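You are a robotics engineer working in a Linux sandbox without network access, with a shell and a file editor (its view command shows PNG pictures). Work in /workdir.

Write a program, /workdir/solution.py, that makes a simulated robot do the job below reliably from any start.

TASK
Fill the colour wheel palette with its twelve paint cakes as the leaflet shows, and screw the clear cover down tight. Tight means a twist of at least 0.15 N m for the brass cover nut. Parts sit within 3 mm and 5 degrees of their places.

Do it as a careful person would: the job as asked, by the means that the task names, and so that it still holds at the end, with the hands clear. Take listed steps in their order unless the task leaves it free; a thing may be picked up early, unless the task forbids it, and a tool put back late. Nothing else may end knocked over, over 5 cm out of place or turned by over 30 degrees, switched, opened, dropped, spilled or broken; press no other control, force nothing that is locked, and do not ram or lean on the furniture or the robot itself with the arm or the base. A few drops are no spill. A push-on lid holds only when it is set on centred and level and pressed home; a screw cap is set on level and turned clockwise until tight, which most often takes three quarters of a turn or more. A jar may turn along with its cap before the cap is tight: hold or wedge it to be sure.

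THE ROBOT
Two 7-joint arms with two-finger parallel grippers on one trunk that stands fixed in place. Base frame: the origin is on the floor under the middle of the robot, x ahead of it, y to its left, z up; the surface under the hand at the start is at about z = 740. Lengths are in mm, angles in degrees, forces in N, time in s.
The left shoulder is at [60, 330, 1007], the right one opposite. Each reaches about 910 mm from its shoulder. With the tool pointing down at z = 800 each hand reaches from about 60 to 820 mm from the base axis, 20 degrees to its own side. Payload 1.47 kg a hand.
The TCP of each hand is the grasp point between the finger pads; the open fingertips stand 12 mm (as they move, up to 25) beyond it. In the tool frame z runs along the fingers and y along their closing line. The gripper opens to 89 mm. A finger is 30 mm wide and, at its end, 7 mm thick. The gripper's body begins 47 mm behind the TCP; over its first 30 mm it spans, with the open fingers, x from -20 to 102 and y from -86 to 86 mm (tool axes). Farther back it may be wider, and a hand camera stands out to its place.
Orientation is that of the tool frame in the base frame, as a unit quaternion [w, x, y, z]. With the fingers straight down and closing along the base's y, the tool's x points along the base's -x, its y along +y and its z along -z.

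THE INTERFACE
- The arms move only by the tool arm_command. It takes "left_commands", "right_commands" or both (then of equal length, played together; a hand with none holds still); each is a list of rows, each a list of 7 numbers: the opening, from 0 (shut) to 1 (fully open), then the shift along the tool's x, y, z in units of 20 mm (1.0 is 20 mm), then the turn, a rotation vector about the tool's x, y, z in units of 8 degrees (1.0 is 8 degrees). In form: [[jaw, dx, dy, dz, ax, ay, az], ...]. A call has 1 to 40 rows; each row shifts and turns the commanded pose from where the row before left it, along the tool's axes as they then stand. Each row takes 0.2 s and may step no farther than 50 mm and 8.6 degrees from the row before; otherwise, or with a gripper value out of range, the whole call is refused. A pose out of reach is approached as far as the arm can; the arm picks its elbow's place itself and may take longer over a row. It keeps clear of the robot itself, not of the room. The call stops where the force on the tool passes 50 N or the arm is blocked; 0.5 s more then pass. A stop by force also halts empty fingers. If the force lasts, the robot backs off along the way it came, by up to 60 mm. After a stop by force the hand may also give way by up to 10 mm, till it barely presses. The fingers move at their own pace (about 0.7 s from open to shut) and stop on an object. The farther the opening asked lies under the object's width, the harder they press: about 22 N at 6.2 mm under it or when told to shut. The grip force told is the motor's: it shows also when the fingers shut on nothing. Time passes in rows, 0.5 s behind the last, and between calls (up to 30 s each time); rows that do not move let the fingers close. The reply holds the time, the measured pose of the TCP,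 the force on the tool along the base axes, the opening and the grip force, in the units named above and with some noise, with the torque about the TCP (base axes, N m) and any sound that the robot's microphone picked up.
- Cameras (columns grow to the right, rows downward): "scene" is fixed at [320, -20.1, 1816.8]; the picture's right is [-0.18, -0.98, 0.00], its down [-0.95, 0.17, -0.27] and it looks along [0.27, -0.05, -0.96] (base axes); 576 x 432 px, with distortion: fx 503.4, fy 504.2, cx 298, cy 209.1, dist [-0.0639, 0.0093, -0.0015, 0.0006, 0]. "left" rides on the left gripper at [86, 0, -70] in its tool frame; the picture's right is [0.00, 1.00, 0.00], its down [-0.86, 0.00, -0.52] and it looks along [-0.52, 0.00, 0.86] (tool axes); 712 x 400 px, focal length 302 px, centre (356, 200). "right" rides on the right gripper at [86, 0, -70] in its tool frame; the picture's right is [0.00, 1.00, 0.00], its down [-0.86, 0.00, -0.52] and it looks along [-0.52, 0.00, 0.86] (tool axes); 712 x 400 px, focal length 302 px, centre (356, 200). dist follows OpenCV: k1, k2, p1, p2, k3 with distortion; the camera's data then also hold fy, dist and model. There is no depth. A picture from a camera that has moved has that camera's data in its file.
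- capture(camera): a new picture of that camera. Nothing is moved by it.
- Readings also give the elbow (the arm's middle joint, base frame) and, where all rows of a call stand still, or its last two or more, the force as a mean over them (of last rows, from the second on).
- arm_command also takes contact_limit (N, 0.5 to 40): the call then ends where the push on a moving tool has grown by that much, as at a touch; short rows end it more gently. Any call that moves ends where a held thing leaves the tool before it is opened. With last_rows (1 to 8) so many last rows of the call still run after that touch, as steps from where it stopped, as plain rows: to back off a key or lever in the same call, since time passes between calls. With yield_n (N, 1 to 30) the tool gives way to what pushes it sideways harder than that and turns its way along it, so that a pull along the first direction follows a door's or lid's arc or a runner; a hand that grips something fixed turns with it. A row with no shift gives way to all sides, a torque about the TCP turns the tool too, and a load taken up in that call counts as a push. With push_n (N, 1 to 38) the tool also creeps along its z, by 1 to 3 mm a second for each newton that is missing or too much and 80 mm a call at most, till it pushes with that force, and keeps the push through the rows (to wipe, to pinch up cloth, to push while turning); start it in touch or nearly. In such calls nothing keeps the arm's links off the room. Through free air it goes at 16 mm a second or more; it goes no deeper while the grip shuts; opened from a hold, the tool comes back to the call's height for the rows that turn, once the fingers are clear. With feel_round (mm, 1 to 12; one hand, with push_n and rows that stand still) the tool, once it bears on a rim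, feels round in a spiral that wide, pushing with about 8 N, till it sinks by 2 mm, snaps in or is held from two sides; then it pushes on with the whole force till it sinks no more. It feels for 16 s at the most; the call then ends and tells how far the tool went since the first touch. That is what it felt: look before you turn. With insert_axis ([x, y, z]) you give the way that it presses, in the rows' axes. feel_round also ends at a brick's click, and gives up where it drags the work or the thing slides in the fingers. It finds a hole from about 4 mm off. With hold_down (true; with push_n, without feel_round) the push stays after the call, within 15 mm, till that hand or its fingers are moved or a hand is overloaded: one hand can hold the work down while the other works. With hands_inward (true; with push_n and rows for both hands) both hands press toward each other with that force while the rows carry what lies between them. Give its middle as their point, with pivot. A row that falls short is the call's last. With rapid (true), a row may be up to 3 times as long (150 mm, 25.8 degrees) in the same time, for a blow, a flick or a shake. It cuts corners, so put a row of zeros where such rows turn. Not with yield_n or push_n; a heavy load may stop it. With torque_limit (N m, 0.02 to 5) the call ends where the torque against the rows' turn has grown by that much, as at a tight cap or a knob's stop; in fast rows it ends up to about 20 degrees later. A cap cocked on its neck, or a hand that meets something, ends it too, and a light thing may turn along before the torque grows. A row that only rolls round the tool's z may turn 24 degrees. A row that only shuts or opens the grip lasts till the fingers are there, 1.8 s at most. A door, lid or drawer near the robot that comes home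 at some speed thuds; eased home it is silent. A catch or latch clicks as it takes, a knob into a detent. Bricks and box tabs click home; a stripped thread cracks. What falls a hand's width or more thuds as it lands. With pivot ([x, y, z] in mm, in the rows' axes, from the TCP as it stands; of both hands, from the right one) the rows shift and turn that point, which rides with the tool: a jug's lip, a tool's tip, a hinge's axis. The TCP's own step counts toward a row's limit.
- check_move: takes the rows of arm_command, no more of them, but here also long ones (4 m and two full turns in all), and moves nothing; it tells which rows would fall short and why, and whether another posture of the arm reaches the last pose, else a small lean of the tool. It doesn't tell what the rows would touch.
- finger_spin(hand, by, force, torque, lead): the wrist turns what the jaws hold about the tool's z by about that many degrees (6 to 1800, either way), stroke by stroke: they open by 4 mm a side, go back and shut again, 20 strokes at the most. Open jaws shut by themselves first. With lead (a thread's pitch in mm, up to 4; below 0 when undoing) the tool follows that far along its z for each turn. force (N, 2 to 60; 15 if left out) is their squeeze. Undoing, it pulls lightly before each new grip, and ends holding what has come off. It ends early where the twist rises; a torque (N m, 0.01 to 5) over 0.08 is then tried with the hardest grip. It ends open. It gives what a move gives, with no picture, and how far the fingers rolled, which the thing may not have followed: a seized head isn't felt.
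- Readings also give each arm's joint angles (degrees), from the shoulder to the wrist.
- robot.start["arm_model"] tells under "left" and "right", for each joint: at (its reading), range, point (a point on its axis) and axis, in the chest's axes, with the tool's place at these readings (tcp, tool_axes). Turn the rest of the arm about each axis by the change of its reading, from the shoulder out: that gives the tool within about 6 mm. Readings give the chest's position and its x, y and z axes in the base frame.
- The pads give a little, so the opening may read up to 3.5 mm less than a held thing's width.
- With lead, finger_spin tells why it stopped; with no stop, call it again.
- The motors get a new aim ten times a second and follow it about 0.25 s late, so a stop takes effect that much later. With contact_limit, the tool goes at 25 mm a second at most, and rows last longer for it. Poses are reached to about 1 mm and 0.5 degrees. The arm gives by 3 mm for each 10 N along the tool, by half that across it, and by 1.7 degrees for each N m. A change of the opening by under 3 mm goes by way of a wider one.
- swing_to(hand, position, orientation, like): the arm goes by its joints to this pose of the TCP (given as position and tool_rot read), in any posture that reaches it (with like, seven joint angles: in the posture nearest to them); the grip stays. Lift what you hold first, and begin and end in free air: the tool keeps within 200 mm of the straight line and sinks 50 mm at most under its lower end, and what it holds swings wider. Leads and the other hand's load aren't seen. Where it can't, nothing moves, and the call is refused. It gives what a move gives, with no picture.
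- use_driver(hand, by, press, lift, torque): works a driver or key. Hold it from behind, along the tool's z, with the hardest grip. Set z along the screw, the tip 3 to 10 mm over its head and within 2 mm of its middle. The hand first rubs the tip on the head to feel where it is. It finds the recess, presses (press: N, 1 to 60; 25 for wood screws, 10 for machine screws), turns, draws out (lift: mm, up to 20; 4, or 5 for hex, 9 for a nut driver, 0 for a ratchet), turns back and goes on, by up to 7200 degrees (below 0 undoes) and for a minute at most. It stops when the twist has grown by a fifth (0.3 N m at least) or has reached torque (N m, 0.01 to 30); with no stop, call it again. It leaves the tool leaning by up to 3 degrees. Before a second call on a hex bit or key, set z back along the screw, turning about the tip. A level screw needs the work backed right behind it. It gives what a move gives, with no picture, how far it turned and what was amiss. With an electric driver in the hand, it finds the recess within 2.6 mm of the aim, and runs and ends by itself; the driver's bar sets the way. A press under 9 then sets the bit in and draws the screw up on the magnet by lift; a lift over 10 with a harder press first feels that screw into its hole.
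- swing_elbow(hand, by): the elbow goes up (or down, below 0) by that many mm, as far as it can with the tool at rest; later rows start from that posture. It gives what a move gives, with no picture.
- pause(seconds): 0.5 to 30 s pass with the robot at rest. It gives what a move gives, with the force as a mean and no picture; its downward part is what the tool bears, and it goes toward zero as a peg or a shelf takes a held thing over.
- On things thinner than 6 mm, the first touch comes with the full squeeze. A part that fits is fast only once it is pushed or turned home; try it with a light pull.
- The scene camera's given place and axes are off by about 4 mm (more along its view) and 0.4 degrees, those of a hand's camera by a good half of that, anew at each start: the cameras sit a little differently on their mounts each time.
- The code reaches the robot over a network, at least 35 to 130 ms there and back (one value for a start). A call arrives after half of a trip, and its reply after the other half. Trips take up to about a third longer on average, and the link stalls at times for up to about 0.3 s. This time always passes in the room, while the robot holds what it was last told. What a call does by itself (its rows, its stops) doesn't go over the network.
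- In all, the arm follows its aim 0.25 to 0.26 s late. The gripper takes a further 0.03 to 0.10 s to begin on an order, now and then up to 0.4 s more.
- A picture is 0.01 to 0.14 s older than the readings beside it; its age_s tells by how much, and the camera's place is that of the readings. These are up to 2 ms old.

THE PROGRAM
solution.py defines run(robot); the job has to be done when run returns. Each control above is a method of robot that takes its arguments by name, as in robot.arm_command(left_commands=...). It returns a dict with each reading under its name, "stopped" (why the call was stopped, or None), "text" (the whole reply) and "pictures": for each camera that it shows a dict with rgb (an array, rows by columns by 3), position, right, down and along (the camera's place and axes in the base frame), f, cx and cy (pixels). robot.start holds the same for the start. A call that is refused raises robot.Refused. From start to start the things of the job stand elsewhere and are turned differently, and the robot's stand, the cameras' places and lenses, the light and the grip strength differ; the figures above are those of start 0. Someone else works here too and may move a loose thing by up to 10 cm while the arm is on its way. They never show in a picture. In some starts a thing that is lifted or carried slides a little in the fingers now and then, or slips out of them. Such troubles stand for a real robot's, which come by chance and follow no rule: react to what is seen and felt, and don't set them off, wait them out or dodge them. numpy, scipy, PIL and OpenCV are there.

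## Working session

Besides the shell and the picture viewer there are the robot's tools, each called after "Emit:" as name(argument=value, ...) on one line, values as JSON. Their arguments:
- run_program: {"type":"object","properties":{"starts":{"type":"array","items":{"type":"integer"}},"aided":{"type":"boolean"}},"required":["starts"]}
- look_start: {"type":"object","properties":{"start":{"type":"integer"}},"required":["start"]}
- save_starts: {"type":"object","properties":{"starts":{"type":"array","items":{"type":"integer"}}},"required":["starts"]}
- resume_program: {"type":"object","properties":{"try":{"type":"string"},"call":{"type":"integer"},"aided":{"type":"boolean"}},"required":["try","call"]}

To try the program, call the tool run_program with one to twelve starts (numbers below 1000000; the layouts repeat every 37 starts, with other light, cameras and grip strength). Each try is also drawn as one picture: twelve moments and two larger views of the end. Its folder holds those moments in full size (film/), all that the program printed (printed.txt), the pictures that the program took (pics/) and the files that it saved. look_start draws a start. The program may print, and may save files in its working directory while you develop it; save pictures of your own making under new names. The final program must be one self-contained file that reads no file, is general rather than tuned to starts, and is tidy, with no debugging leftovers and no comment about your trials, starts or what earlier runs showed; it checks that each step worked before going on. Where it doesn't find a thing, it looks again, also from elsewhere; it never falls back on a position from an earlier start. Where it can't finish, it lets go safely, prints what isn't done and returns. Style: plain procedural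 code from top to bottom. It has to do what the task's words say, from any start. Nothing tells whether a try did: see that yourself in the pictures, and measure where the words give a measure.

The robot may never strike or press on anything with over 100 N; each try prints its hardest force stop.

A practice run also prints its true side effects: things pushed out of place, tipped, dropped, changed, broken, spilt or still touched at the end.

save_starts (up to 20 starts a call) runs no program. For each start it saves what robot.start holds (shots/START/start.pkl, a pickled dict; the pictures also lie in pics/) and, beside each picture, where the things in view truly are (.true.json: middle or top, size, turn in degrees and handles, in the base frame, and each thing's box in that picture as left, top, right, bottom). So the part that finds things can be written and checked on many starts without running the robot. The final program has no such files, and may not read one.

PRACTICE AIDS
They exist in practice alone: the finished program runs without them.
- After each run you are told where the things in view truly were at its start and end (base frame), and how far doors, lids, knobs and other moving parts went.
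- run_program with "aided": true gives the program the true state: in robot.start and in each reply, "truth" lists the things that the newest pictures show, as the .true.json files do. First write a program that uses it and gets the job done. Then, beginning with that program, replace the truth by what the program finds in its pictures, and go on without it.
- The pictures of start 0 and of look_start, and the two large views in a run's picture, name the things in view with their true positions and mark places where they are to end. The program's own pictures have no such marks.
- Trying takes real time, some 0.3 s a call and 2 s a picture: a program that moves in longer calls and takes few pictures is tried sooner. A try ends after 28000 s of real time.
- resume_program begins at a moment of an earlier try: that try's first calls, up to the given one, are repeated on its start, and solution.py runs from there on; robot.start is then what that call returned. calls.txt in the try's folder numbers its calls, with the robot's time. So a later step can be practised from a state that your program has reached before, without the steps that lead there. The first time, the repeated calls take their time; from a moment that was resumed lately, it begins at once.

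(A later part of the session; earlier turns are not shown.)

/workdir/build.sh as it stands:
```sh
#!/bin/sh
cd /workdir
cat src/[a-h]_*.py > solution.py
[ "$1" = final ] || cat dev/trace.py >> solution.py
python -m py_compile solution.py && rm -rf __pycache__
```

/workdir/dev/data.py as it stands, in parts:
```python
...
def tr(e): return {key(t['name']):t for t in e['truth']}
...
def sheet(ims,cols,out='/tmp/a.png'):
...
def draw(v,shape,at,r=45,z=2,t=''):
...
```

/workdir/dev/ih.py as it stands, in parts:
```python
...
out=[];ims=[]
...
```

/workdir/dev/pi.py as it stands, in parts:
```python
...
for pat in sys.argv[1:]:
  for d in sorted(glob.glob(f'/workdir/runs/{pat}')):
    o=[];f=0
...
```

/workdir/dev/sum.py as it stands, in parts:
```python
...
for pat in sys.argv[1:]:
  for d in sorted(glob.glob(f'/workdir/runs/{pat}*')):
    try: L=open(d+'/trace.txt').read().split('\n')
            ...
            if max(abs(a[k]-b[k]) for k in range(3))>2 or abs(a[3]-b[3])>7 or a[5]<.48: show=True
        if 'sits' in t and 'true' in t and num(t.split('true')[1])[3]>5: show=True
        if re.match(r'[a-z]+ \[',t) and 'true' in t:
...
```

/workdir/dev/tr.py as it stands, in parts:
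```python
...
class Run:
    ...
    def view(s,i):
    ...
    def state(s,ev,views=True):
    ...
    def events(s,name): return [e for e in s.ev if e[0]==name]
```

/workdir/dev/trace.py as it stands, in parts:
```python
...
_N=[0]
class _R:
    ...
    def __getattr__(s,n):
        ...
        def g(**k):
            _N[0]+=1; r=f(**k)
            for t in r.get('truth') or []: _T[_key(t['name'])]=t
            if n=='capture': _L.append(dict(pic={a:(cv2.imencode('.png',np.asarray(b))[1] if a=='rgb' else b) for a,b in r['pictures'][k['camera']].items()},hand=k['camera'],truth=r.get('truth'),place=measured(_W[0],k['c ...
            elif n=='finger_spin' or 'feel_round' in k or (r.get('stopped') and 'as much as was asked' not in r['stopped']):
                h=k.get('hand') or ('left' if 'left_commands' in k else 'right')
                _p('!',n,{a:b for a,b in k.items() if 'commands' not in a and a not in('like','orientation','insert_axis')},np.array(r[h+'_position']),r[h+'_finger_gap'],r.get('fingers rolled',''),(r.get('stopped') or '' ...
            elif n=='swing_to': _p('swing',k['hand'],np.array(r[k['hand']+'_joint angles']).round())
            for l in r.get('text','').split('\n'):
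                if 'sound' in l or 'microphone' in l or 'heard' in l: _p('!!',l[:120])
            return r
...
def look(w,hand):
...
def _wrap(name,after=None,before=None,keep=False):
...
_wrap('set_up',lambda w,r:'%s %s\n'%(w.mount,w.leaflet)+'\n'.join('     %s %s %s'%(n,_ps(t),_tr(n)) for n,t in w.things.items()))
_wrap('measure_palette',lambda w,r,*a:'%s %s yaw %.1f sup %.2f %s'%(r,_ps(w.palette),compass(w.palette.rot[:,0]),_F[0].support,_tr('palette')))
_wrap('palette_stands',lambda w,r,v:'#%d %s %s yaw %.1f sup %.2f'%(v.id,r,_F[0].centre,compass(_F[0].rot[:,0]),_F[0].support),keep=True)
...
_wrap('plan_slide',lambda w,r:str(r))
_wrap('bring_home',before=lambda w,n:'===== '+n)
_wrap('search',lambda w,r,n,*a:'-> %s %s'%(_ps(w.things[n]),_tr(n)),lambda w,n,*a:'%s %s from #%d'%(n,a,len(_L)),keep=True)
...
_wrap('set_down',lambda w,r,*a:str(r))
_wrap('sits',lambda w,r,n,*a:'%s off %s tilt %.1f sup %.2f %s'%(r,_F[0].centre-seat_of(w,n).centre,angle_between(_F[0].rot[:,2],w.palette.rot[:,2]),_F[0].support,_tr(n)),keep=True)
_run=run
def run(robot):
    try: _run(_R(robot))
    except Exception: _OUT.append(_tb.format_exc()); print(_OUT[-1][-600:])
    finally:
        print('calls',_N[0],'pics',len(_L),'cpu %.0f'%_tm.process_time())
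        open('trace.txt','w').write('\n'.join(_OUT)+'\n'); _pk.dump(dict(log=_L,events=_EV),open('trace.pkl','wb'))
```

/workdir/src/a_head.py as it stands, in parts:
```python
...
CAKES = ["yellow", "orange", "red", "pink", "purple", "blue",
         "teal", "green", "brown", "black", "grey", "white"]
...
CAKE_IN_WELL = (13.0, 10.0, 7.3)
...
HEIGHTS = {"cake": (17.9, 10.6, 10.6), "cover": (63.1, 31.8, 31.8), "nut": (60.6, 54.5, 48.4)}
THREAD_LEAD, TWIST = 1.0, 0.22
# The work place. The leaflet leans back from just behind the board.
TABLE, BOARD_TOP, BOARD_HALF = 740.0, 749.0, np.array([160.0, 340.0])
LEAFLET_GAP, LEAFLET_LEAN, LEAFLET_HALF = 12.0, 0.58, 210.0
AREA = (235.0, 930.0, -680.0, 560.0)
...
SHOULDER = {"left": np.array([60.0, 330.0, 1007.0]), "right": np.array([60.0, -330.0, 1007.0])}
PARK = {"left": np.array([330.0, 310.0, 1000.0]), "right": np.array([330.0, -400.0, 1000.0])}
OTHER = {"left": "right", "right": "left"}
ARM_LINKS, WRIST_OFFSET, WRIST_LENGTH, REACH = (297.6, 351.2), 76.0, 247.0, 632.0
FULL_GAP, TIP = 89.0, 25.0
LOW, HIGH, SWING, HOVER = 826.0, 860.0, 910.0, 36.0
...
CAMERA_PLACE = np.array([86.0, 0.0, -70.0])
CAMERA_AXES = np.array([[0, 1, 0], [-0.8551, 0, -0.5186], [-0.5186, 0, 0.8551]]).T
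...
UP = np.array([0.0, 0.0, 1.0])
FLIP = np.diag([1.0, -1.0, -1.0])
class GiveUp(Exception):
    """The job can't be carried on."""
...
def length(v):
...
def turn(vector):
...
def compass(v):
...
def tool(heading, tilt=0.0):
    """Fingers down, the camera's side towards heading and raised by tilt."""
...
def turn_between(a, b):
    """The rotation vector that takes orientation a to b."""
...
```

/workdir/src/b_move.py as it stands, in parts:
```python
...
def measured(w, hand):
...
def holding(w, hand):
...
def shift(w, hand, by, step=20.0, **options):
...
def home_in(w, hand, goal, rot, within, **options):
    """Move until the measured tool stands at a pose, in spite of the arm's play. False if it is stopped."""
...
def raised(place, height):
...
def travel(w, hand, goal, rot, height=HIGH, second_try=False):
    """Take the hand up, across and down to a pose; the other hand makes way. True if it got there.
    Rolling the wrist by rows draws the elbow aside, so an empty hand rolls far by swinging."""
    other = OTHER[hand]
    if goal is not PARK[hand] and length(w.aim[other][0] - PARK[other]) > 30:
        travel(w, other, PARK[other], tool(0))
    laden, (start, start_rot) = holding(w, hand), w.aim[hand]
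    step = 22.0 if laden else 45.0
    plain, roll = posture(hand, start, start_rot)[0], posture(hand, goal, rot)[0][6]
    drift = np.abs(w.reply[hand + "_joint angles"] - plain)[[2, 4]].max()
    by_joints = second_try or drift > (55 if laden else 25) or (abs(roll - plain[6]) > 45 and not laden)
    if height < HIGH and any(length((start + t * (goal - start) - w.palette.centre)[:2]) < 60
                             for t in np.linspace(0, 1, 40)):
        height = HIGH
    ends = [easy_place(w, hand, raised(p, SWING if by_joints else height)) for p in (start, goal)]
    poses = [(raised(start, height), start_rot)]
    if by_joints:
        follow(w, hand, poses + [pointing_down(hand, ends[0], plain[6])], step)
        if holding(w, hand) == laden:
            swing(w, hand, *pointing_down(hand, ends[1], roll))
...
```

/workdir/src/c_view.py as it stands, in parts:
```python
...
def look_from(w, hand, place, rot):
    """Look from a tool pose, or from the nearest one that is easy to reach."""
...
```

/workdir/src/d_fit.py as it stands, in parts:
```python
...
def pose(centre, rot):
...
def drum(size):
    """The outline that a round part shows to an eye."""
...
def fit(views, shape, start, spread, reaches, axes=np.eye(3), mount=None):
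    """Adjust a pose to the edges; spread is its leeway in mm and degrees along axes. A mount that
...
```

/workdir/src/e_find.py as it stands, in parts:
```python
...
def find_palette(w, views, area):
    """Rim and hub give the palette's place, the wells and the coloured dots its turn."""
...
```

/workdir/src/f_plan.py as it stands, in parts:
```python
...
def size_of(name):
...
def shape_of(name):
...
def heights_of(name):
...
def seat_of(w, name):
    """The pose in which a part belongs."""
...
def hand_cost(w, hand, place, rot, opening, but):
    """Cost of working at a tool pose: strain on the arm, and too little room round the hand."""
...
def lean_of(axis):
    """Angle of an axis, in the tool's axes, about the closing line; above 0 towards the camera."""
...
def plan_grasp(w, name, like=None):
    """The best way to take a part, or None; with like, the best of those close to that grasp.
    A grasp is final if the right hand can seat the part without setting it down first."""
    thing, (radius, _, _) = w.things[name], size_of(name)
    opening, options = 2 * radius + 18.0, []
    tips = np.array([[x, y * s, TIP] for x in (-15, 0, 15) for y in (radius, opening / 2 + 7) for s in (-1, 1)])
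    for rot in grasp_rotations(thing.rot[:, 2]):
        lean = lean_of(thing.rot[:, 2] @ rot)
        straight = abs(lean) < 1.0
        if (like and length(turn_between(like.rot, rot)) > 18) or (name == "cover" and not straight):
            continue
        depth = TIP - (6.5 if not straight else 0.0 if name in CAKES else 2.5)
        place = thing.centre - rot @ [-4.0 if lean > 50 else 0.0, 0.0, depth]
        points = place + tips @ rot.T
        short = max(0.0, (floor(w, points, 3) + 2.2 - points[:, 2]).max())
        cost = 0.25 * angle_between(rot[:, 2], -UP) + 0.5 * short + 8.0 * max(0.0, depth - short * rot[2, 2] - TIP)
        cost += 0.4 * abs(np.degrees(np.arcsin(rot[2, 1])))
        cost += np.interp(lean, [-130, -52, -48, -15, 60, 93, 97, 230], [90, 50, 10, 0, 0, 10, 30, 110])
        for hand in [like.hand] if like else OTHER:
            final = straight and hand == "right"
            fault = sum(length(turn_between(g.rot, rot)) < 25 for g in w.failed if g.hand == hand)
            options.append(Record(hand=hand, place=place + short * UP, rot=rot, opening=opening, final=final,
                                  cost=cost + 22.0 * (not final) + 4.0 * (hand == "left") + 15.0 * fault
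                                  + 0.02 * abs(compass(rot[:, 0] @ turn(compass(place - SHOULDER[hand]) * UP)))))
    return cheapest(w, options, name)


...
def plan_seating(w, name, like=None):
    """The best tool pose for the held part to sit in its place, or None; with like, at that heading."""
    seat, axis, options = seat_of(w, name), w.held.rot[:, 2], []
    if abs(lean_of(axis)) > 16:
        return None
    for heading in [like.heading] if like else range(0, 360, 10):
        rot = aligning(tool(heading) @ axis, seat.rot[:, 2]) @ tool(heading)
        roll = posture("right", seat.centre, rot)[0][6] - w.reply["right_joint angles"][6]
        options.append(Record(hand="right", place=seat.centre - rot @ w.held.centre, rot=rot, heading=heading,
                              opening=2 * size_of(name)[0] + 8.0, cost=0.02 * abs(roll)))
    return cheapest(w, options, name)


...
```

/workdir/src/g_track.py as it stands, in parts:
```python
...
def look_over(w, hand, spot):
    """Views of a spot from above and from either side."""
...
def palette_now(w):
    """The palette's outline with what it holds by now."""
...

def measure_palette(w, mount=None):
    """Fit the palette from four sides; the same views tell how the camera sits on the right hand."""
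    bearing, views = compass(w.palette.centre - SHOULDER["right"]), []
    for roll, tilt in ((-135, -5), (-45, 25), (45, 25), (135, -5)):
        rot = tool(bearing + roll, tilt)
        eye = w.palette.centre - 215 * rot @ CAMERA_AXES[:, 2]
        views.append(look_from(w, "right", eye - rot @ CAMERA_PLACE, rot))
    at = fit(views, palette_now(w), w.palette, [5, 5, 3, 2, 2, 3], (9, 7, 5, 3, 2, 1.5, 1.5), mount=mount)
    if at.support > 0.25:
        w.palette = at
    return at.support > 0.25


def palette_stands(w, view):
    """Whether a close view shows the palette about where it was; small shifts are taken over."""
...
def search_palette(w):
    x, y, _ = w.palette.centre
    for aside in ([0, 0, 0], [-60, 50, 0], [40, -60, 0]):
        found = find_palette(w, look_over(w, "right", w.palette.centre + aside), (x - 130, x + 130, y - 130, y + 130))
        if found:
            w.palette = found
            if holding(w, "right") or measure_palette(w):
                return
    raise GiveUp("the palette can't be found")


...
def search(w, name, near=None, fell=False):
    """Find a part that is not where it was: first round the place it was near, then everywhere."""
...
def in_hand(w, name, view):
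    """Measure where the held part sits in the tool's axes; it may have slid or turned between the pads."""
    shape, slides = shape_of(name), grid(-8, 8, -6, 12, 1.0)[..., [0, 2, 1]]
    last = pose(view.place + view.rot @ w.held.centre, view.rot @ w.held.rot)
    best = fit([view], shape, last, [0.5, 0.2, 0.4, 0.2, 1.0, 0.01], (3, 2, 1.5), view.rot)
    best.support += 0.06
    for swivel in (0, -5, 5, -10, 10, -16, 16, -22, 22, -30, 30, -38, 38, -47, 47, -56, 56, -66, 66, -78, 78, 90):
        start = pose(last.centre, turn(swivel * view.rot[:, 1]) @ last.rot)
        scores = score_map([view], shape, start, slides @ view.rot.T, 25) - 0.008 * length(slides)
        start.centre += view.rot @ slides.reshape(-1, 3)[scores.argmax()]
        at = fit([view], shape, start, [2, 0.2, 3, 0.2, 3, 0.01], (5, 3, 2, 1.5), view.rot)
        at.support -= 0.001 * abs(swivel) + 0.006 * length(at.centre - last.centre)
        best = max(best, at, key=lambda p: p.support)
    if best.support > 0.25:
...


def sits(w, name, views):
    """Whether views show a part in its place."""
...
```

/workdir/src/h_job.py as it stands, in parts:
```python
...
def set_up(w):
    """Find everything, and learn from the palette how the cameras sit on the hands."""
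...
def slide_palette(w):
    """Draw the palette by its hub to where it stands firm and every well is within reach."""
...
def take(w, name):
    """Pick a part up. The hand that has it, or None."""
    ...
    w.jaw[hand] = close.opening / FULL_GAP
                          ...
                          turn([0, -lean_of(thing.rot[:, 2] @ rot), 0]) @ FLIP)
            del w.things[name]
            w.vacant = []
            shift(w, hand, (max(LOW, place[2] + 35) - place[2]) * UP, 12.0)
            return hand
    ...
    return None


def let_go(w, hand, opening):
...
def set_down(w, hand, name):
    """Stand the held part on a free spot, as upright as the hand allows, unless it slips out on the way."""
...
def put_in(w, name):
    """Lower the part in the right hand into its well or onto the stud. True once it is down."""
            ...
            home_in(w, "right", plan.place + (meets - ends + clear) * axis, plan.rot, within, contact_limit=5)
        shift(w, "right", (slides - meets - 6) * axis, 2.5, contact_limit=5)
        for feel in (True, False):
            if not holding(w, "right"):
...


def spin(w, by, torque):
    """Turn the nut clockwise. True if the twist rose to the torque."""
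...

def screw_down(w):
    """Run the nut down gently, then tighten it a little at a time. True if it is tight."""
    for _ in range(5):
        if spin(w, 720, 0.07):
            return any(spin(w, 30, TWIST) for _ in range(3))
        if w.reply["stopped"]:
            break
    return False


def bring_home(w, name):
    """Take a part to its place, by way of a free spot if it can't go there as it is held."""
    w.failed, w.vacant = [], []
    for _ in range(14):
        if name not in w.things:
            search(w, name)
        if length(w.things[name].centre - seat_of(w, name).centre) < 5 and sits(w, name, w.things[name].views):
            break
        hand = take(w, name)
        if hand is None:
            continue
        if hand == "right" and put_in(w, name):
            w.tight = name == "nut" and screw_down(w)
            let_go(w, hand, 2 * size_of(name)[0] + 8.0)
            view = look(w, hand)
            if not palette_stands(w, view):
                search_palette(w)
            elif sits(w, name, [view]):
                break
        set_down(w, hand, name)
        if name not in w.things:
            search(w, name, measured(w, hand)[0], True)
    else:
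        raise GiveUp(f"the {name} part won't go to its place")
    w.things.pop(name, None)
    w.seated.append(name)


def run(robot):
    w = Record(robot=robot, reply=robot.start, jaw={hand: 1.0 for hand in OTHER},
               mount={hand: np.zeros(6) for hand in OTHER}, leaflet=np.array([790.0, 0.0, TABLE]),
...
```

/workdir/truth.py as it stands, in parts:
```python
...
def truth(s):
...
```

```bash
cd /workdir && cp -r src /tmp/src_bak1 && python - <<'E'
def sub(f,a,b):
    s=open(f).read(); assert s.count(a)==1,(f,a,s.count(a)); open(f,'w').write(s.replace(a,b))
# 1 left arm: long moves by the joints
sub('src/b_move.py','''    by_joints = second_try or drift > (55 if laden else 25) or (abs(roll - plain[6]) > 45 and not laden)
''','''    outwards = hand == "left" and goal[1] > start[1] + 60
    by_joints = second_try or outwards or drift > (55 if laden else 25) or (abs(roll - plain[6]) > 45 and not laden)
''')
sub('src/b_move.py','''    Rolling the wrist by rows draws the elbow aside, so an empty hand rolls far by swinging."""''',
'''    Rows let the elbow drift aside, so far rolls and moves towards the wall on the left are swings."""''')
# 2 shallow holds
sub('src/f_plan.py','''        straight = abs(lean) < 1.0
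''','''        straight = abs(lean) < (SEATING_LEAN - 1 if name in CAKES else 1.0)
''')
sub('src/f_plan.py','''        cost += 0.4 * abs(np.degrees(np.arcsin(rot[2, 1])))
''','''        cost += 0.4 * abs(np.degrees(np.arcsin(rot[2, 1]))) + 0.4 * abs(lean) * straight
''')
sub('src/f_plan.py','''    if abs(lean_of(axis)) > 16:
        return None
''','''    too_deep = ([0, 0, TIP] - w.held.centre) @ -axis > 3.5 and name != "nut"
    if too_deep and name in CAKES or abs(lean_of(axis)) > (SEATING_LEAN if name in CAKES else 4.0):
        return None
''')
sub('src/f_plan.py''',''' > 3.5 and name != "nut"
    if too_deep and name in CAKES or abs''',''' > 3.5 and name in CAKES
    if too_deep or abs''')
sub('src/a_head.py','FULL_GAP, TIP = 89.0, 25.0','FULL_GAP, TIP, SEATING_LEAN = 89.0, 25.0, 18.0')
# 3 in hand
sub('src/g_track.py','''    best.support += 0.06
''','''    best.support += 0.15
''')
sub('src/g_track.py','''- 0.008 * length(slides)
''','''- 0.008 * length(slides * [2, 1, 1])
''')
sub('src/g_track.py','''[2, 0.2, 3, 0.2, 3, 0.01], (5, 3, 2, 1.5), view.rot)
        at.support -= 0.001 * abs(swivel) + 0.006 * length(at.centre - last.centre)
''','''[1, 0.2, 3, 0.2, 3, 0.01], (5, 3, 2, 1.5), view.rot)
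        at.support -= 0.001 * abs(swivel) + 0.005 * length((at.centre - last.centre) * [3, 3, 1])
''')
sub('src/g_track.py','''    """Measure where the held part sits in the tool's axes; it may have slid or turned between the pads."""''',
'''    """Measure where the held part sits in the tool's axes; it may have slid down or turned between the pads."""''')
E
sed -n '/^def sits/,$p' src/g_track.py
```

```text
def sits(w, name, views):
    """Whether views show a part in its place."""
    seat, shape = seat_of(w, name), drum(CAKE_IN_WELL) if name in CAKES else shape_of(name)
    at = fit(views, shape, seat, [1, 1, 1.5, 4, 4, 0.01], (4, 3, 2, 1.5), seat.rot)
    return at.support > 0.3 and length(at.centre - seat.centre) < 2.8 and length(turn_between(seat.rot, at.rot)) < 6
```

```bash
cd /workdir && sed -n '/===== pink/,/===== purple/p' runs/014_start1/trace.txt | grep -v swing | cut -c1-150 | tail -22; grep -h " sits " runs/014_*/trace.txt | awk '{for(i=1;i<=NF;i++) if($i=="sup") print $(i+1), $(i-1)}' | sort | head -8 | tr '\n' ';'
```

```text
 293.8 c178   ! arm_command {'push_n': 5, 'feel_round': 3} [306.9 -85.4 785. ] 25.7  stopped in row 3 (right hand): it sank and bears again, or is hel
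 304.4 c182   in_hand #30 -> [-0.8  0.1 20.5] lean 15.4 sup 0.24 true [-0.2  0.5 21.1] t4 
 304.4 c182   palette_stands #30 True [386.6 -86.6 754.2] yaw -88.1 sup 0.59 
 312.2 c191   ! arm_command {'push_n': 5, 'feel_round': 3} [305.1 -86.9 785.2] 25.7  stopped in row 3 (right hand): it sank and bears again, or is hel
 329.5 c195   in_hand #31 -> [-0.8  0.1 20.4] lean 15.4 sup 0.25 true [-0.4 -0.2 21.2] t3 
 329.5 c195   palette_stands #31 True [385.2 -88.1 754.1] yaw -87.4 sup 0.62 
 337.2 c204   ! arm_command {'push_n': 5, 'feel_round': 3} [304.3 -87.2 785.4] 25.7  stopped in row 3 (right hand): it sank and bears again, or is hel
 346.1 c205  put_in False [-3.2 -1.  14.1] 
 347.2 c207   in_hand #32 -> [-0.7  0.2 20.3] lean 15.3 sup 0.23 true [-0.3  0.  20.9] t4 
 347.2 c207   plan_set_down right [ 493. -196.  779.] h-60 t15 cost10  
 359.6 c214   inspect #33 True [ 495.3 -201.2  759. ] t0>122 s0.73 true [ 496. -201.  759.] t0 
 359.6 c214  set_down None 
 359.6 c214   plan_grasp right [ 495. -201.  784.] h20 t0 cost0 True 
 366.7 c219   inspect #34 True [ 495.4 -201.7  759.1] t0>-37 s0.73 true [ 496. -201.  759.] t0 
 372.2 c223  take right gap 25.8 held [ 0.5  0.  25.9] lean 0 
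 377.6 c226   in_hand #35 -> [ 0.6  0.1 25.8] lean -0.3 sup 0.30 true [ 1.2  0.3 26.3] t3 
 377.6 c226   palette_stands #35 True [383.1 -88.1 754. ] yaw -87.6 sup 0.55 
 385.4 c235   ! arm_command {'push_n': 5, 'feel_round': 3} [306.  -91.8 786. ] 25.8  stopped in row 3 (right hand): it sank and bears again, or is hel
 390.7 c235  put_in True [-0.3 -0.1 -0. ] 
 395.0 c240  palette_stands #36 True [383.  -87.6 754. ] yaw -87.8 sup 0.60 
 395.0 c240  sits True off [-0.5  0.7  0.7] tilt 1.3 sup 0.75 true [307. -91. 760.] t3 
 395.0 c240 bring_home ===== purple
0.56 1.8;0.62 0.2;0.62 0.4;0.62 0.7;0.62 1.1;0.62 3.1;0.64 0.9;0.64 1.1;
```

```bash
cd /workdir && grep -H " sits " runs/01[23]_*/trace.txt runs/01[23]_*/printed.txt | grep -v " t[0-5] *$" | cut -c1-200; ls runs/012_start29; grep -c . runs/012_start29/printed.txt
```

```text
runs/013_start0/trace.txt: 711.6 c479  sits True off [-0.2  0.2 -0.2] tilt 0.6 sup 0.62 true [557. -79. 772.] t26 
runs/013_start0/trace.txt: 826.7 c557  sits False off [ 0.6 -0.1 -0.4] tilt 0.6 sup 0.13 true [ 569. -113.  789.] t178 
calls.txt
film.png
printed.txt
solution.py
37
```

```bash
cd /workdir && grep -B12 -A3 "t26" runs/013_start0/trace.txt | cut -c1-170; cat > /tmp/q.py <<'E'
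exec(open('/workdir/dev/tr.py').read())
R=Run('013_start0'); ims=[]
for ev in R.events('sits'):
    w=R.state(ev,False); name=ev[1][0]; v=R.view(ev[1][1][0])
    if name in CAKES:
        seat=seat_of(w,name); sh=drum(CAKE_IN_WELL)
        at = fit([v], sh, seat, [1, 1, 1.5, 4, 4, 0.01], (4, 3, 2, 1.5), seat.rot)
        ims.append(draw(v,sh,at,50,2,'%s %.2f t%d'%(name,at.support,v.truth[name]['tilt'])))
sheet(ims,6)
E
python /tmp/q.py
```

```text
  72.0 c50 set_up {'left': array([ 0.5, -3. ,  1.5, -0.3, -0. ,  0.1]), 'right': array([-0.8, -0.1,  3.4,  0.1,  0.2, -0.3])} [ 792.8 -181.2  744. ]
     cover [ 593.7 -491.9  758.3] t1>80 true [ 591. -492.  758.] t0
     yellow [387.1 -12.5 750. ] t0>0 s0.61 true [388. -12. 750.] t0
     orange [535.8  39.  759. ] t0>0 s0.65 true [535.  39. 759.] t0
     red [641.2 233.5 750. ] t0>0 s0.68 true [642. 233. 750.] t0
     pink [359.6  81.2 750. ] t0>0 s0.68 true [360.  80. 750.] t0
     purple [494.9 112.8 759. ] t0>0 s0.71 true [495. 112. 759.] t0
     blue [712.8 119.6 759. ] t0>0 s0.70 true [712. 120. 759.] t0
     teal [698.  202.9 753. ] t90>90 s0.60 true [698. 202. 753.] t90
     green [744.6   8.1 759. ] t0>0 s0.75 true [744.   7. 759.] t0
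     brown [713.5  60.8 759. ] t0>0 s0.70 true [713.  60. 759.] t0
     black [740.3 -57.4 759. ] t0>0 s0.64 true [741. -58. 759.] t0
     grey [569.9 185.7 754.7] t26>90 s0.61 true [570. 187. 754.] t28
     white [ 654.2 -218.6  759. ] t0>0 s0.61 true [ 653. -218.  759.] t0
     nut [ 667.4 -136.8  756. ] t0>0 s0.69 true [ 666. -136.  756.] t0 [20s]
  72.0 c50 plan_slide None 
--
 122.0 c75  sits True off [-0.1  0.4 -0.8] tilt 0.6 sup 0.81 true [ 597. -142.  768.] t0 
 122.0 c75 bring_home ===== orange
 122.0 c75   plan_grasp right [536.  39. 784.] h40 t0 cost0 True 
 126.5 c78   inspect #16 True [534.9  39.3 758.9] t0>-110 s0.67 true [535.  39. 759.] t0 
 132.9 c82  take right gap 26.1 held [-0.6  0.  25.6] lean 0 
 138.2 c85   in_hand #17 -> [-4.5  0.  29.7] lean 0.8 sup 0.78 true [-0.3 -0.2 25.4] t0 
 138.2 c85   palette_stands #17 True [ 521.5 -143.1  757. ] yaw 1.0 sup 0.60 
 148.6 c97   ! arm_command {'push_n': 5, 'feel_round': 3} [ 586.8 -179.3  793.7] 26.1  stopped in row 3 (right hand): it sank and bears again, or is held from two sides; 
 154.6 c97  put_in True [-0.9 -4.1 -3.9] 
 159.0 c102  palette_stands #18 True [ 521.6 -143.2  757. ] yaw 1.0 sup 0.66 
 159.0 c102  sits True off [-0.2  0.7  0.1] tilt 1.1 sup 0.71 true [ 587. -179.  768.] t0 
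 159.0 c102 bring_home ===== red
 159.0 c102   plan_grasp left [641. 233. 775.] h-10 t0 cost26 False 
 160.9 c104     swing right [-14. -29.  -0. 139.   0.  70. -15.]
 168.1 c108   inspect #19 True [642.7 233.  749.9] t0>-83 s0.72 true [642. 233. 750.] t0 
 173.9 c112  take left gap 26.0 held [ 0.6 -0.  25. ] lean -0 
--
 250.0 c167   inspect #27 True [405.3 -22.7 749.9] t0>-61 s0.68 true [405. -22. 750.] t0 
 250.0 c167  set_down True 
 250.0 c167   plan_grasp right [405. -23. 775.] h40 t0 cost0 True 
 257.9 c171   inspect #28 True [404.4 -22.2 749.9] t0>101 s0.65 true [405. -22. 750.] t0 
 263.7 c175  take right gap 25.9 held [ 0.6  0.  24.2] lean -0 
 268.8 c178   in_hand #29 -> [-2.8 -0.  27.5] lean 0.8 sup 0.92 true [ 1.1 -0.2 23.7] t0 
 268.8 c178   palette_stands #29 True [ 520.9 -142.3  757. ] yaw 1.0 sup 0.63 
 273.4 c183   ! arm_command {'push_n': 5, 'feel_round': 3} [ 522.2 -217.9  791.7] 25.4  stopped in row 3 (right hand): it sank and bears again, or is held from two sides;
 278.2 c183  put_in True [-2.5 -1.5 -3.5] 
 282.6 c188  palette_stands #30 True [ 521.3 -142.2  757. ] yaw 1.0 sup 0.69 
 282.6 c188  sits True off [ 0.1 -0.4 -1. ] tilt 0.6 sup 0.83 true [ 523. -218.  768.] t0 
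 282.6 c188 bring_home ===== purple
 282.6 c188   plan_grasp left [495. 113. 784.] h-30 t0 cost26 False 
 284.2 c190     swing right [-14. -29.  -0. 139.   0.  70. -15.]
 290.3 c194   inspect #31 True [495.6 111.9 758.9] t0>-118 s0.72 true [495. 112. 759.] t0 
 295.8 c198  take left gap 25.4 held [ 0.4 -0.  24.2] lean -0 
--
 616.5 c415   inspect #61 True [741.  -57.8 758.9] t0>-81 s0.65 true [741. -58. 759.] t0 
 623.0 c420  take right gap 25.7 held [-0.2  0.  20.2] lean 8 
 627.8 c423   in_hand #62 -> [-3.1 -0.  22.9] lean 9.0 sup 0.92 true [ 0.4 -0.4 19.8] t0 
 627.8 c423   palette_stands #62 True [ 522.6 -142.4  757. ] yaw 1.1 sup 0.62 
 636.1 c432   ! arm_command {'push_n': 5, 'feel_round': 3} [515.7 -70.5 792.4] 25.7  stopped in row 3 (right hand): it sank and bears again, or is held from two sides; th
 644.9 c432  put_in True [-4.7 -2.7  1.8] 
 649.3 c437  palette_stands #63 True [ 521.9 -144.5  757. ] yaw 1.6 sup 0.63 
 649.3 c437  sits True off [-0.3  0.1 -1. ] tilt 0.8 sup 0.83 true [520. -70. 768.] t0 
 649.3 c437 bring_home ===== grey
 649.3 c437   plan_grasp left [570. 186. 776.] h90 t0 cost30 False 
 650.8 c439     swing right [-14. -29.  -0. 138.  -0.  70. -14.]
 655.4 c442    swing left [ 15.  14.   1. 109.  -1.  57. 107.]
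 660.6 c445   inspect #64 True [570.4 188.  753.9] t26>92 s0.66 true [570. 187. 754.] t27 
 666.6 c449  take left gap 26.1 held [ 0.7 -0.  21.8] lean 26 
 667.7 c451   in_hand #65 -> [-0.4  0.1 22.4] lean 28.1 sup 1.00 true [-0.4 -0.1 20.8] t27 
 667.7 c451   plan_set_down left [593.   3. 779.] h45 t28 cost14  
 682.3 c458   inspect #66 True [600.1   9.4 758.9] t0>51 s0.72 true [600.   9. 759.] t0 
 682.3 c458  set_down True 
 682.3 c458   plan_grasp right [600.   9. 784.] h30 t0 cost0 True 
 685.5 c460     swing left [  4. -28.  -0. 138.  -0.  70.   4.]
 694.3 c464   inspect #67 True [599.7   9.6 759. ] t0>-118 s0.60 true [600.   9. 759.] t0 
 699.9 c468  take right gap 26.2 held [-1.6  0.  25.6] lean 0 
 703.3 c471   in_hand #68 -> [-6.4 -0.  30.4] lean 0.9 sup 0.67 true [-1.8 -0.2 25.5] t0 
 703.3 c471   palette_stands #68 True [ 521.9 -144.6  757. ] yaw 1.7 sup 0.64 
 707.2 c474  put_in True [-1.   0.   3.2] 
 711.6 c479  palette_stands #69 True [ 521.9 -144.7  757. ] yaw 1.6 sup 0.67 
 711.6 c479  sits True off [-0.2  0.2 -0.2] tilt 0.6 sup 0.62 true [557. -79. 772.] t26 
 711.6 c479 bring_home ===== white
 711.6 c479   plan_grasp right [ 654. -219.  784.] h10 t0 cost0 True 
 715.6 c482   inspect #70 True [ 653.1 -217.6  758.9] t0>-74 s0.71 true [ 653. -218.  759.] t0 
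```

View /tmp/a.png

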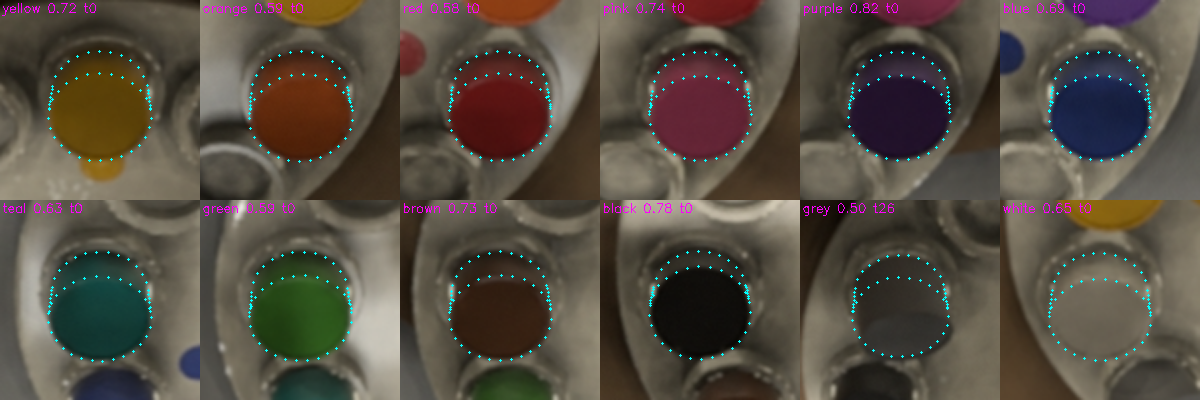

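```bash
cd /workdir && python - <<'E'
def sub(f,a,b):
    s=open(f).read(); assert s.count(a)==1,(f,a,s.count(a)); open(f,'w').write(s.replace(a,b))
g='src/g_track.py'; h='src/h_job.py'
sub(g,'''def measure_palette(w, mount=None):
    """Fit the palette from four sides; the same views tell how the camera sits on the right hand."""
    bearing, views = compass(w.palette.centre - SHOULDER["right"]), []
    for roll, tilt in ((-135, -5), (-45, 25), (45, 25), (135, -5)):
        rot = tool(bearing + roll, tilt)
        eye = w.palette.centre - 215 * rot @ CAMERA_AXES[:, 2]
        views.append(look_from(w, "right", eye - rot @ CAMERA_PLACE, rot))
    at = fit(views, palette_now(w), w.palette, [5, 5, 3, 2, 2, 3], (9, 7, 5, 3, 2, 1.5, 1.5), mount=mount)
    if at.support > 0.25:
        w.palette = at
    return at.support > 0.25
''','''def measure_palette(w, mount=None):
    """Fit the palette from four sides and give the views, or None if it isn't there.
    The same views can tell how the camera sits on the right hand."""
    bearing, views = compass(w.palette.centre - SHOULDER["right"]), []
    for roll, tilt in ((-135, -5), (-45, 25), (45, 25), (135, -5)):
        rot = tool(bearing + roll, tilt)
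        eye = w.palette.centre - 215 * rot @ CAMERA_AXES[:, 2]
        views.append(look_from(w, "right", eye - rot @ CAMERA_PLACE, rot))
    at = fit(views, palette_now(w), w.palette, [5, 5, 3, 2, 2, 3], (9, 7, 5, 3, 2, 1.5, 1.5), mount=mount)
    if at.support < 0.25:
        return None
    w.palette = at
    return views
''')
s=open(g).read(); s=s[:s.index('def sits(')]+'''def sits(w, name, views):
    """How well views bear out that a part is in its place, from 0 to 1; the nut anywhere on its thread."""
    (_, slides, ends), seat = heights_of(name), seat_of(w, name)
    shape, supports = drum(CAKE_IN_WELL) if name in CAKES else shape_of(name), [0.0]
    for height in np.arange(0.0, slides - ends + 0.1, 2.0):
        start = pose(seat.centre + height * seat.rot[:, 2], seat.rot)
        at = fit(views, shape, start, [1, 1, 1.5, 4, 4, 0.01], (4, 3, 2, 1.5), seat.rot)
        if length(at.centre - start.centre) < 2.8 and length(turn_between(seat.rot, at.rot)) < 6:
            supports.append(at.support)
    return max(supports)


def check_seat(w, name):
    """Whether the part that was just let go sits in its place; in doubt, the hand looks from a second side."""
    views = [look(w, "right")]
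    if not palette_stands(w, views[0]):
        search_palette(w)
        return False
    support = sits(w, name, views)
    if 0.2 < support < 0.65:
        place, rot = w.aim["right"]
        place = raised(place + 15 * UP, HIGH)
        rot = min((turn(a * UP) @ rot for a in (-44, 44)), key=lambda rot: hand_cost(w, "right", place, rot, 67, name))
        travel(w, "right", place, rot)
        support = sits(w, name, views + [look(w, "right")])
    return support > SITS


'''
open(g,'w').write(s)
sub('src/a_head.py','THREAD_LEAD, TWIST = 1.0, 0.22\n','THREAD_LEAD, TWIST = 1.0, 0.22\n# The share of a seated part\'s outline that the pictures have to bear out.\nSITS = 0.4\n')
sub(h,'''            del w.things[name]
            w.vacant = []
''','''            del w.things[name]
            w.vacant, w.taken_at = [], close
''')
sub(h,'''        shift(w, "right", (slides - meets - 6) * axis, 2.5, contact_limit=5)
''','''        shift(w, "right", (slides - meets - 4) * axis, 2.5, contact_limit=7 if name in CAKES else 5)
''')
s=open(h).read(); s=s[:s.index('def screw_down(')]+'''def screw_down(w):
    """Run the nut down gently, then tighten it a little at a time. True if it is tight."""
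    for _ in range(5):
        if spin(w, 720, 0.07):
            return any(spin(w, 30, share * TWIST) for share in (1.0, 1.0, 1.0, 0.8))
        if w.reply["stopped"]:
            break
    return False


def tighten(w):
    """Take hold of the nut on its stud again for as long as it isn't tight."""
    for _ in range(3):
        if w.tight:
            return
        w.held = pose([0.0, 0.0, TIP], FLIP)
        plan, axis = plan_seating(w, "nut"), w.palette.rot[:, 2]
        w.jaw["right"] = 46.0 / FULL_GAP
        if plan is None or not travel(w, "right", plan.place + HOVER * axis, plan.rot):
            continue
        if not check_seat(w, "nut"):
            w.seated.remove("nut")
            search(w, "nut", w.palette.centre, True)
            bring_home(w, "nut")
            continue
        plan = plan_seating(w, "nut", plan) or plan
        if (home_in(w, "right", plan.place + 22 * axis, plan.rot, 1.0)
                and home_in(w, "right", plan.place, plan.rot, 0.7, contact_limit=8)):
            w.tight = screw_down(w)
        let_go(w, "right", 46.0)


def bring_home(w, name, near=None):
    """Take a part to its place, by way of a free spot if it can't go there as it is held."""
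    w.failed, w.vacant = [], []
    for _ in range(14):
        if name not in w.things:
            search(w, name, near, True)
        thing = w.things[name]
        if length((thing.centre - seat_of(w, name).centre)[:2]) < 5:
            if sits(w, name, measure_palette(w) or thing.views) > SITS:
                break
        hand = take(w, name)
        if hand is None:
            continue
        if hand == "right" and put_in(w, name):
            w.tight = name == "nut" and screw_down(w)
            let_go(w, hand, 2 * size_of(name)[0] + 8.0)
            if check_seat(w, name):
                break
        set_down(w, hand, name)
        near = measured(w, hand)[0]
    else:
        raise GiveUp(f"the {name} part won't go to its place")
    w.things.pop(name, None)
    w.seated.append(name)


def check_wells(w):
    """Look the full palette over from four sides before it is covered, and mend what is amiss."""
    views = measure_palette(w)
    if views is None:
        search_palette(w)
        views = measure_palette(w) or []
    amiss = [name for name in CAKES if not views or sits(w, name, views) < SITS]
    w.seated = [name for name in w.seated if name not in amiss]
    for name in amiss:
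        bring_home(w, name, seat_of(w, name).centre)


def clear_away(w, hand):
    """Put back what the hand still holds, and park it."""
    if holding(w, hand):
        travel(w, hand, w.taken_at.place + 30.0 * UP, w.taken_at.rot)
        shift(w, hand, (TABLE + 10.0 - w.aim[hand][0][2]) * UP, 3.0, contact_limit=4)
        let_go(w, hand, w.taken_at.opening)
    travel(w, hand, PARK[hand], tool(0))


def run(robot):
    w = Record(robot=robot, reply=robot.start, jaw={hand: 1.0 for hand in OTHER},
               mount={hand: np.zeros(6) for hand in OTHER}, leaflet=np.array([790.0, 0.0, TABLE]),
               things={}, seated=[], failed=[], vacant=[], tight=False)
    w.aim = {hand: measured(w, hand) for hand in OTHER}
    try:
        set_up(w)
        slide_palette(w)
        for name in CAKES:
            bring_home(w, name)
        check_wells(w)
        bring_home(w, "cover")
        bring_home(w, "nut")
        tighten(w)
    except (GiveUp, robot.Refused) as reason:
        print("Stopped:", reason)
    for hand in sorted(OTHER, key=lambda hand: not holding(w, hand)):
        clear_away(w, hand)
    missing = [name for name in CAKES + ["cover", "nut"] if name not in w.seated]
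    print("Not in place: " + ", ".join(missing) if missing else "Done." if w.tight else "The nut isn't tight.")
'''
open(h,'w').write(s)
t='dev/trace.py'
sub(t,"""lambda w,r,*a:'%s %s yaw %.1f sup %.2f %s'%(r,""","""lambda w,r,*a:'%s %s yaw %.1f sup %.2f %s'%(bool(r),""")
sub(t,"""_wrap('sits',lambda w,r,n,*a:'%s off %s tilt %.1f sup %.2f %s'%(r,""","""_wrap('check_seat',lambda w,r,n:str(r))
_wrap('sits',lambda w,r,n,*a:'%s n%d %.2f off %s tilt %.1f sup %.2f %s'%(n,len(a[0]),r,""")
sub(t,"""            for t in r.get('truth') or []""","""            if 'left_elbow' in r and r['left_elbow'][1]>_E[0][0]: _E[0]=(r['left_elbow'][1],_N[0])
            for t in r.get('truth') or []""")
sub(t,"_N=[0]\n","_N=[0];_E=[(0,0)]\n")
sub(t,"""'cpu %.0f'%_tm.process_time())""","""'cpu %.0f'%_tm.process_time(),'elbow',_E[0],'wall %.0f'%(_W[0].board.centre[1]+658))""")
sub(t,"_wrap('bring_home',before=lambda w,n:","_wrap('bring_home',before=lambda w,n,*a:")
s=open('dev/sum.py').read()
s=s.replace("""        if 'sits' in t and 'true' in t and num(t.split('true')[1])[3]>5: show=True""","""        if ' sits ' in t:
            if 'true' in t and num(t.split('true')[1])[3]>5 or float(t.split(' sits ')[1].split()[2])<.5: show=True
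        if 'put_in False' in t and max(map(abs,num(t.split('False')[1])[:2]))>15: show=False""")
s=s.replace("glob.glob(f'/workdir/runs/{pat}*')","glob.glob(f'/workdir/runs/{pat}')")
open('dev/sum.py','w').write(s)
E
./build.sh
```

```text
(no output)
```

```bash
cd /workdir && python - <<'E'
def sub(f,a,b):
    s=open(f).read(); assert s.count(a)==1,(f,a,s.count(a)); open(f,'w').write(s.replace(a,b))
g='src/g_track.py'; h='src/h_job.py'
sub(g,'''    x, y, _ = w.palette.centre
    for aside in ([0, 0, 0], [-60, 50, 0], [40, -60, 0]):
        found = find_palette(w, look_over(w, "right", w.palette.centre + aside), (x - 130, x + 130, y - 130, y + 130))
        if found:
            w.palette = found
            if holding(w, "right") or measure_palette(w):
                return
''','''    """Find the palette anew. Gives views of it."""
    x, y, _ = w.palette.centre
    for aside in ([0, 0, 0], [-60, 50, 0], [40, -60, 0]):
        views = look_over(w, "right", w.palette.centre + aside)
        found = find_palette(w, views, (x - 130, x + 130, y - 130, y + 130))
        if found:
            w.palette = found
            views = views if holding(w, "right") else measure_palette(w)
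            if views:
                return views
''')
sub(g,'''        search_palette(w)
        return False
    support = sits''','''        return sits(w, name, search_palette(w)) > SITS
    support = sits''')
sub(h,'''    views = measure_palette(w)
    if views is None:
        search_palette(w)
        views = measure_palette(w) or []
    amiss = [name for name in CAKES if not views or sits(w, name, views) < SITS]
''','''    views = measure_palette(w) or search_palette(w)
    amiss = [name for name in CAKES if sits(w, name, views) < SITS]
''')
sub(h,'''        thing = w.things[name]
        if length((thing.centre - seat_of(w, name).centre)[:2]) < 5:
            if sits(w, name, measure_palette(w) or thing.views) > SITS:
                break
''','''        if length((w.things[name].centre - seat_of(w, name).centre)[:2]) < 5:
            if sits(w, name, measure_palette(w) or search_palette(w)) > SITS:
                break
''')
E
./build.sh
```

```text
(no output)
```

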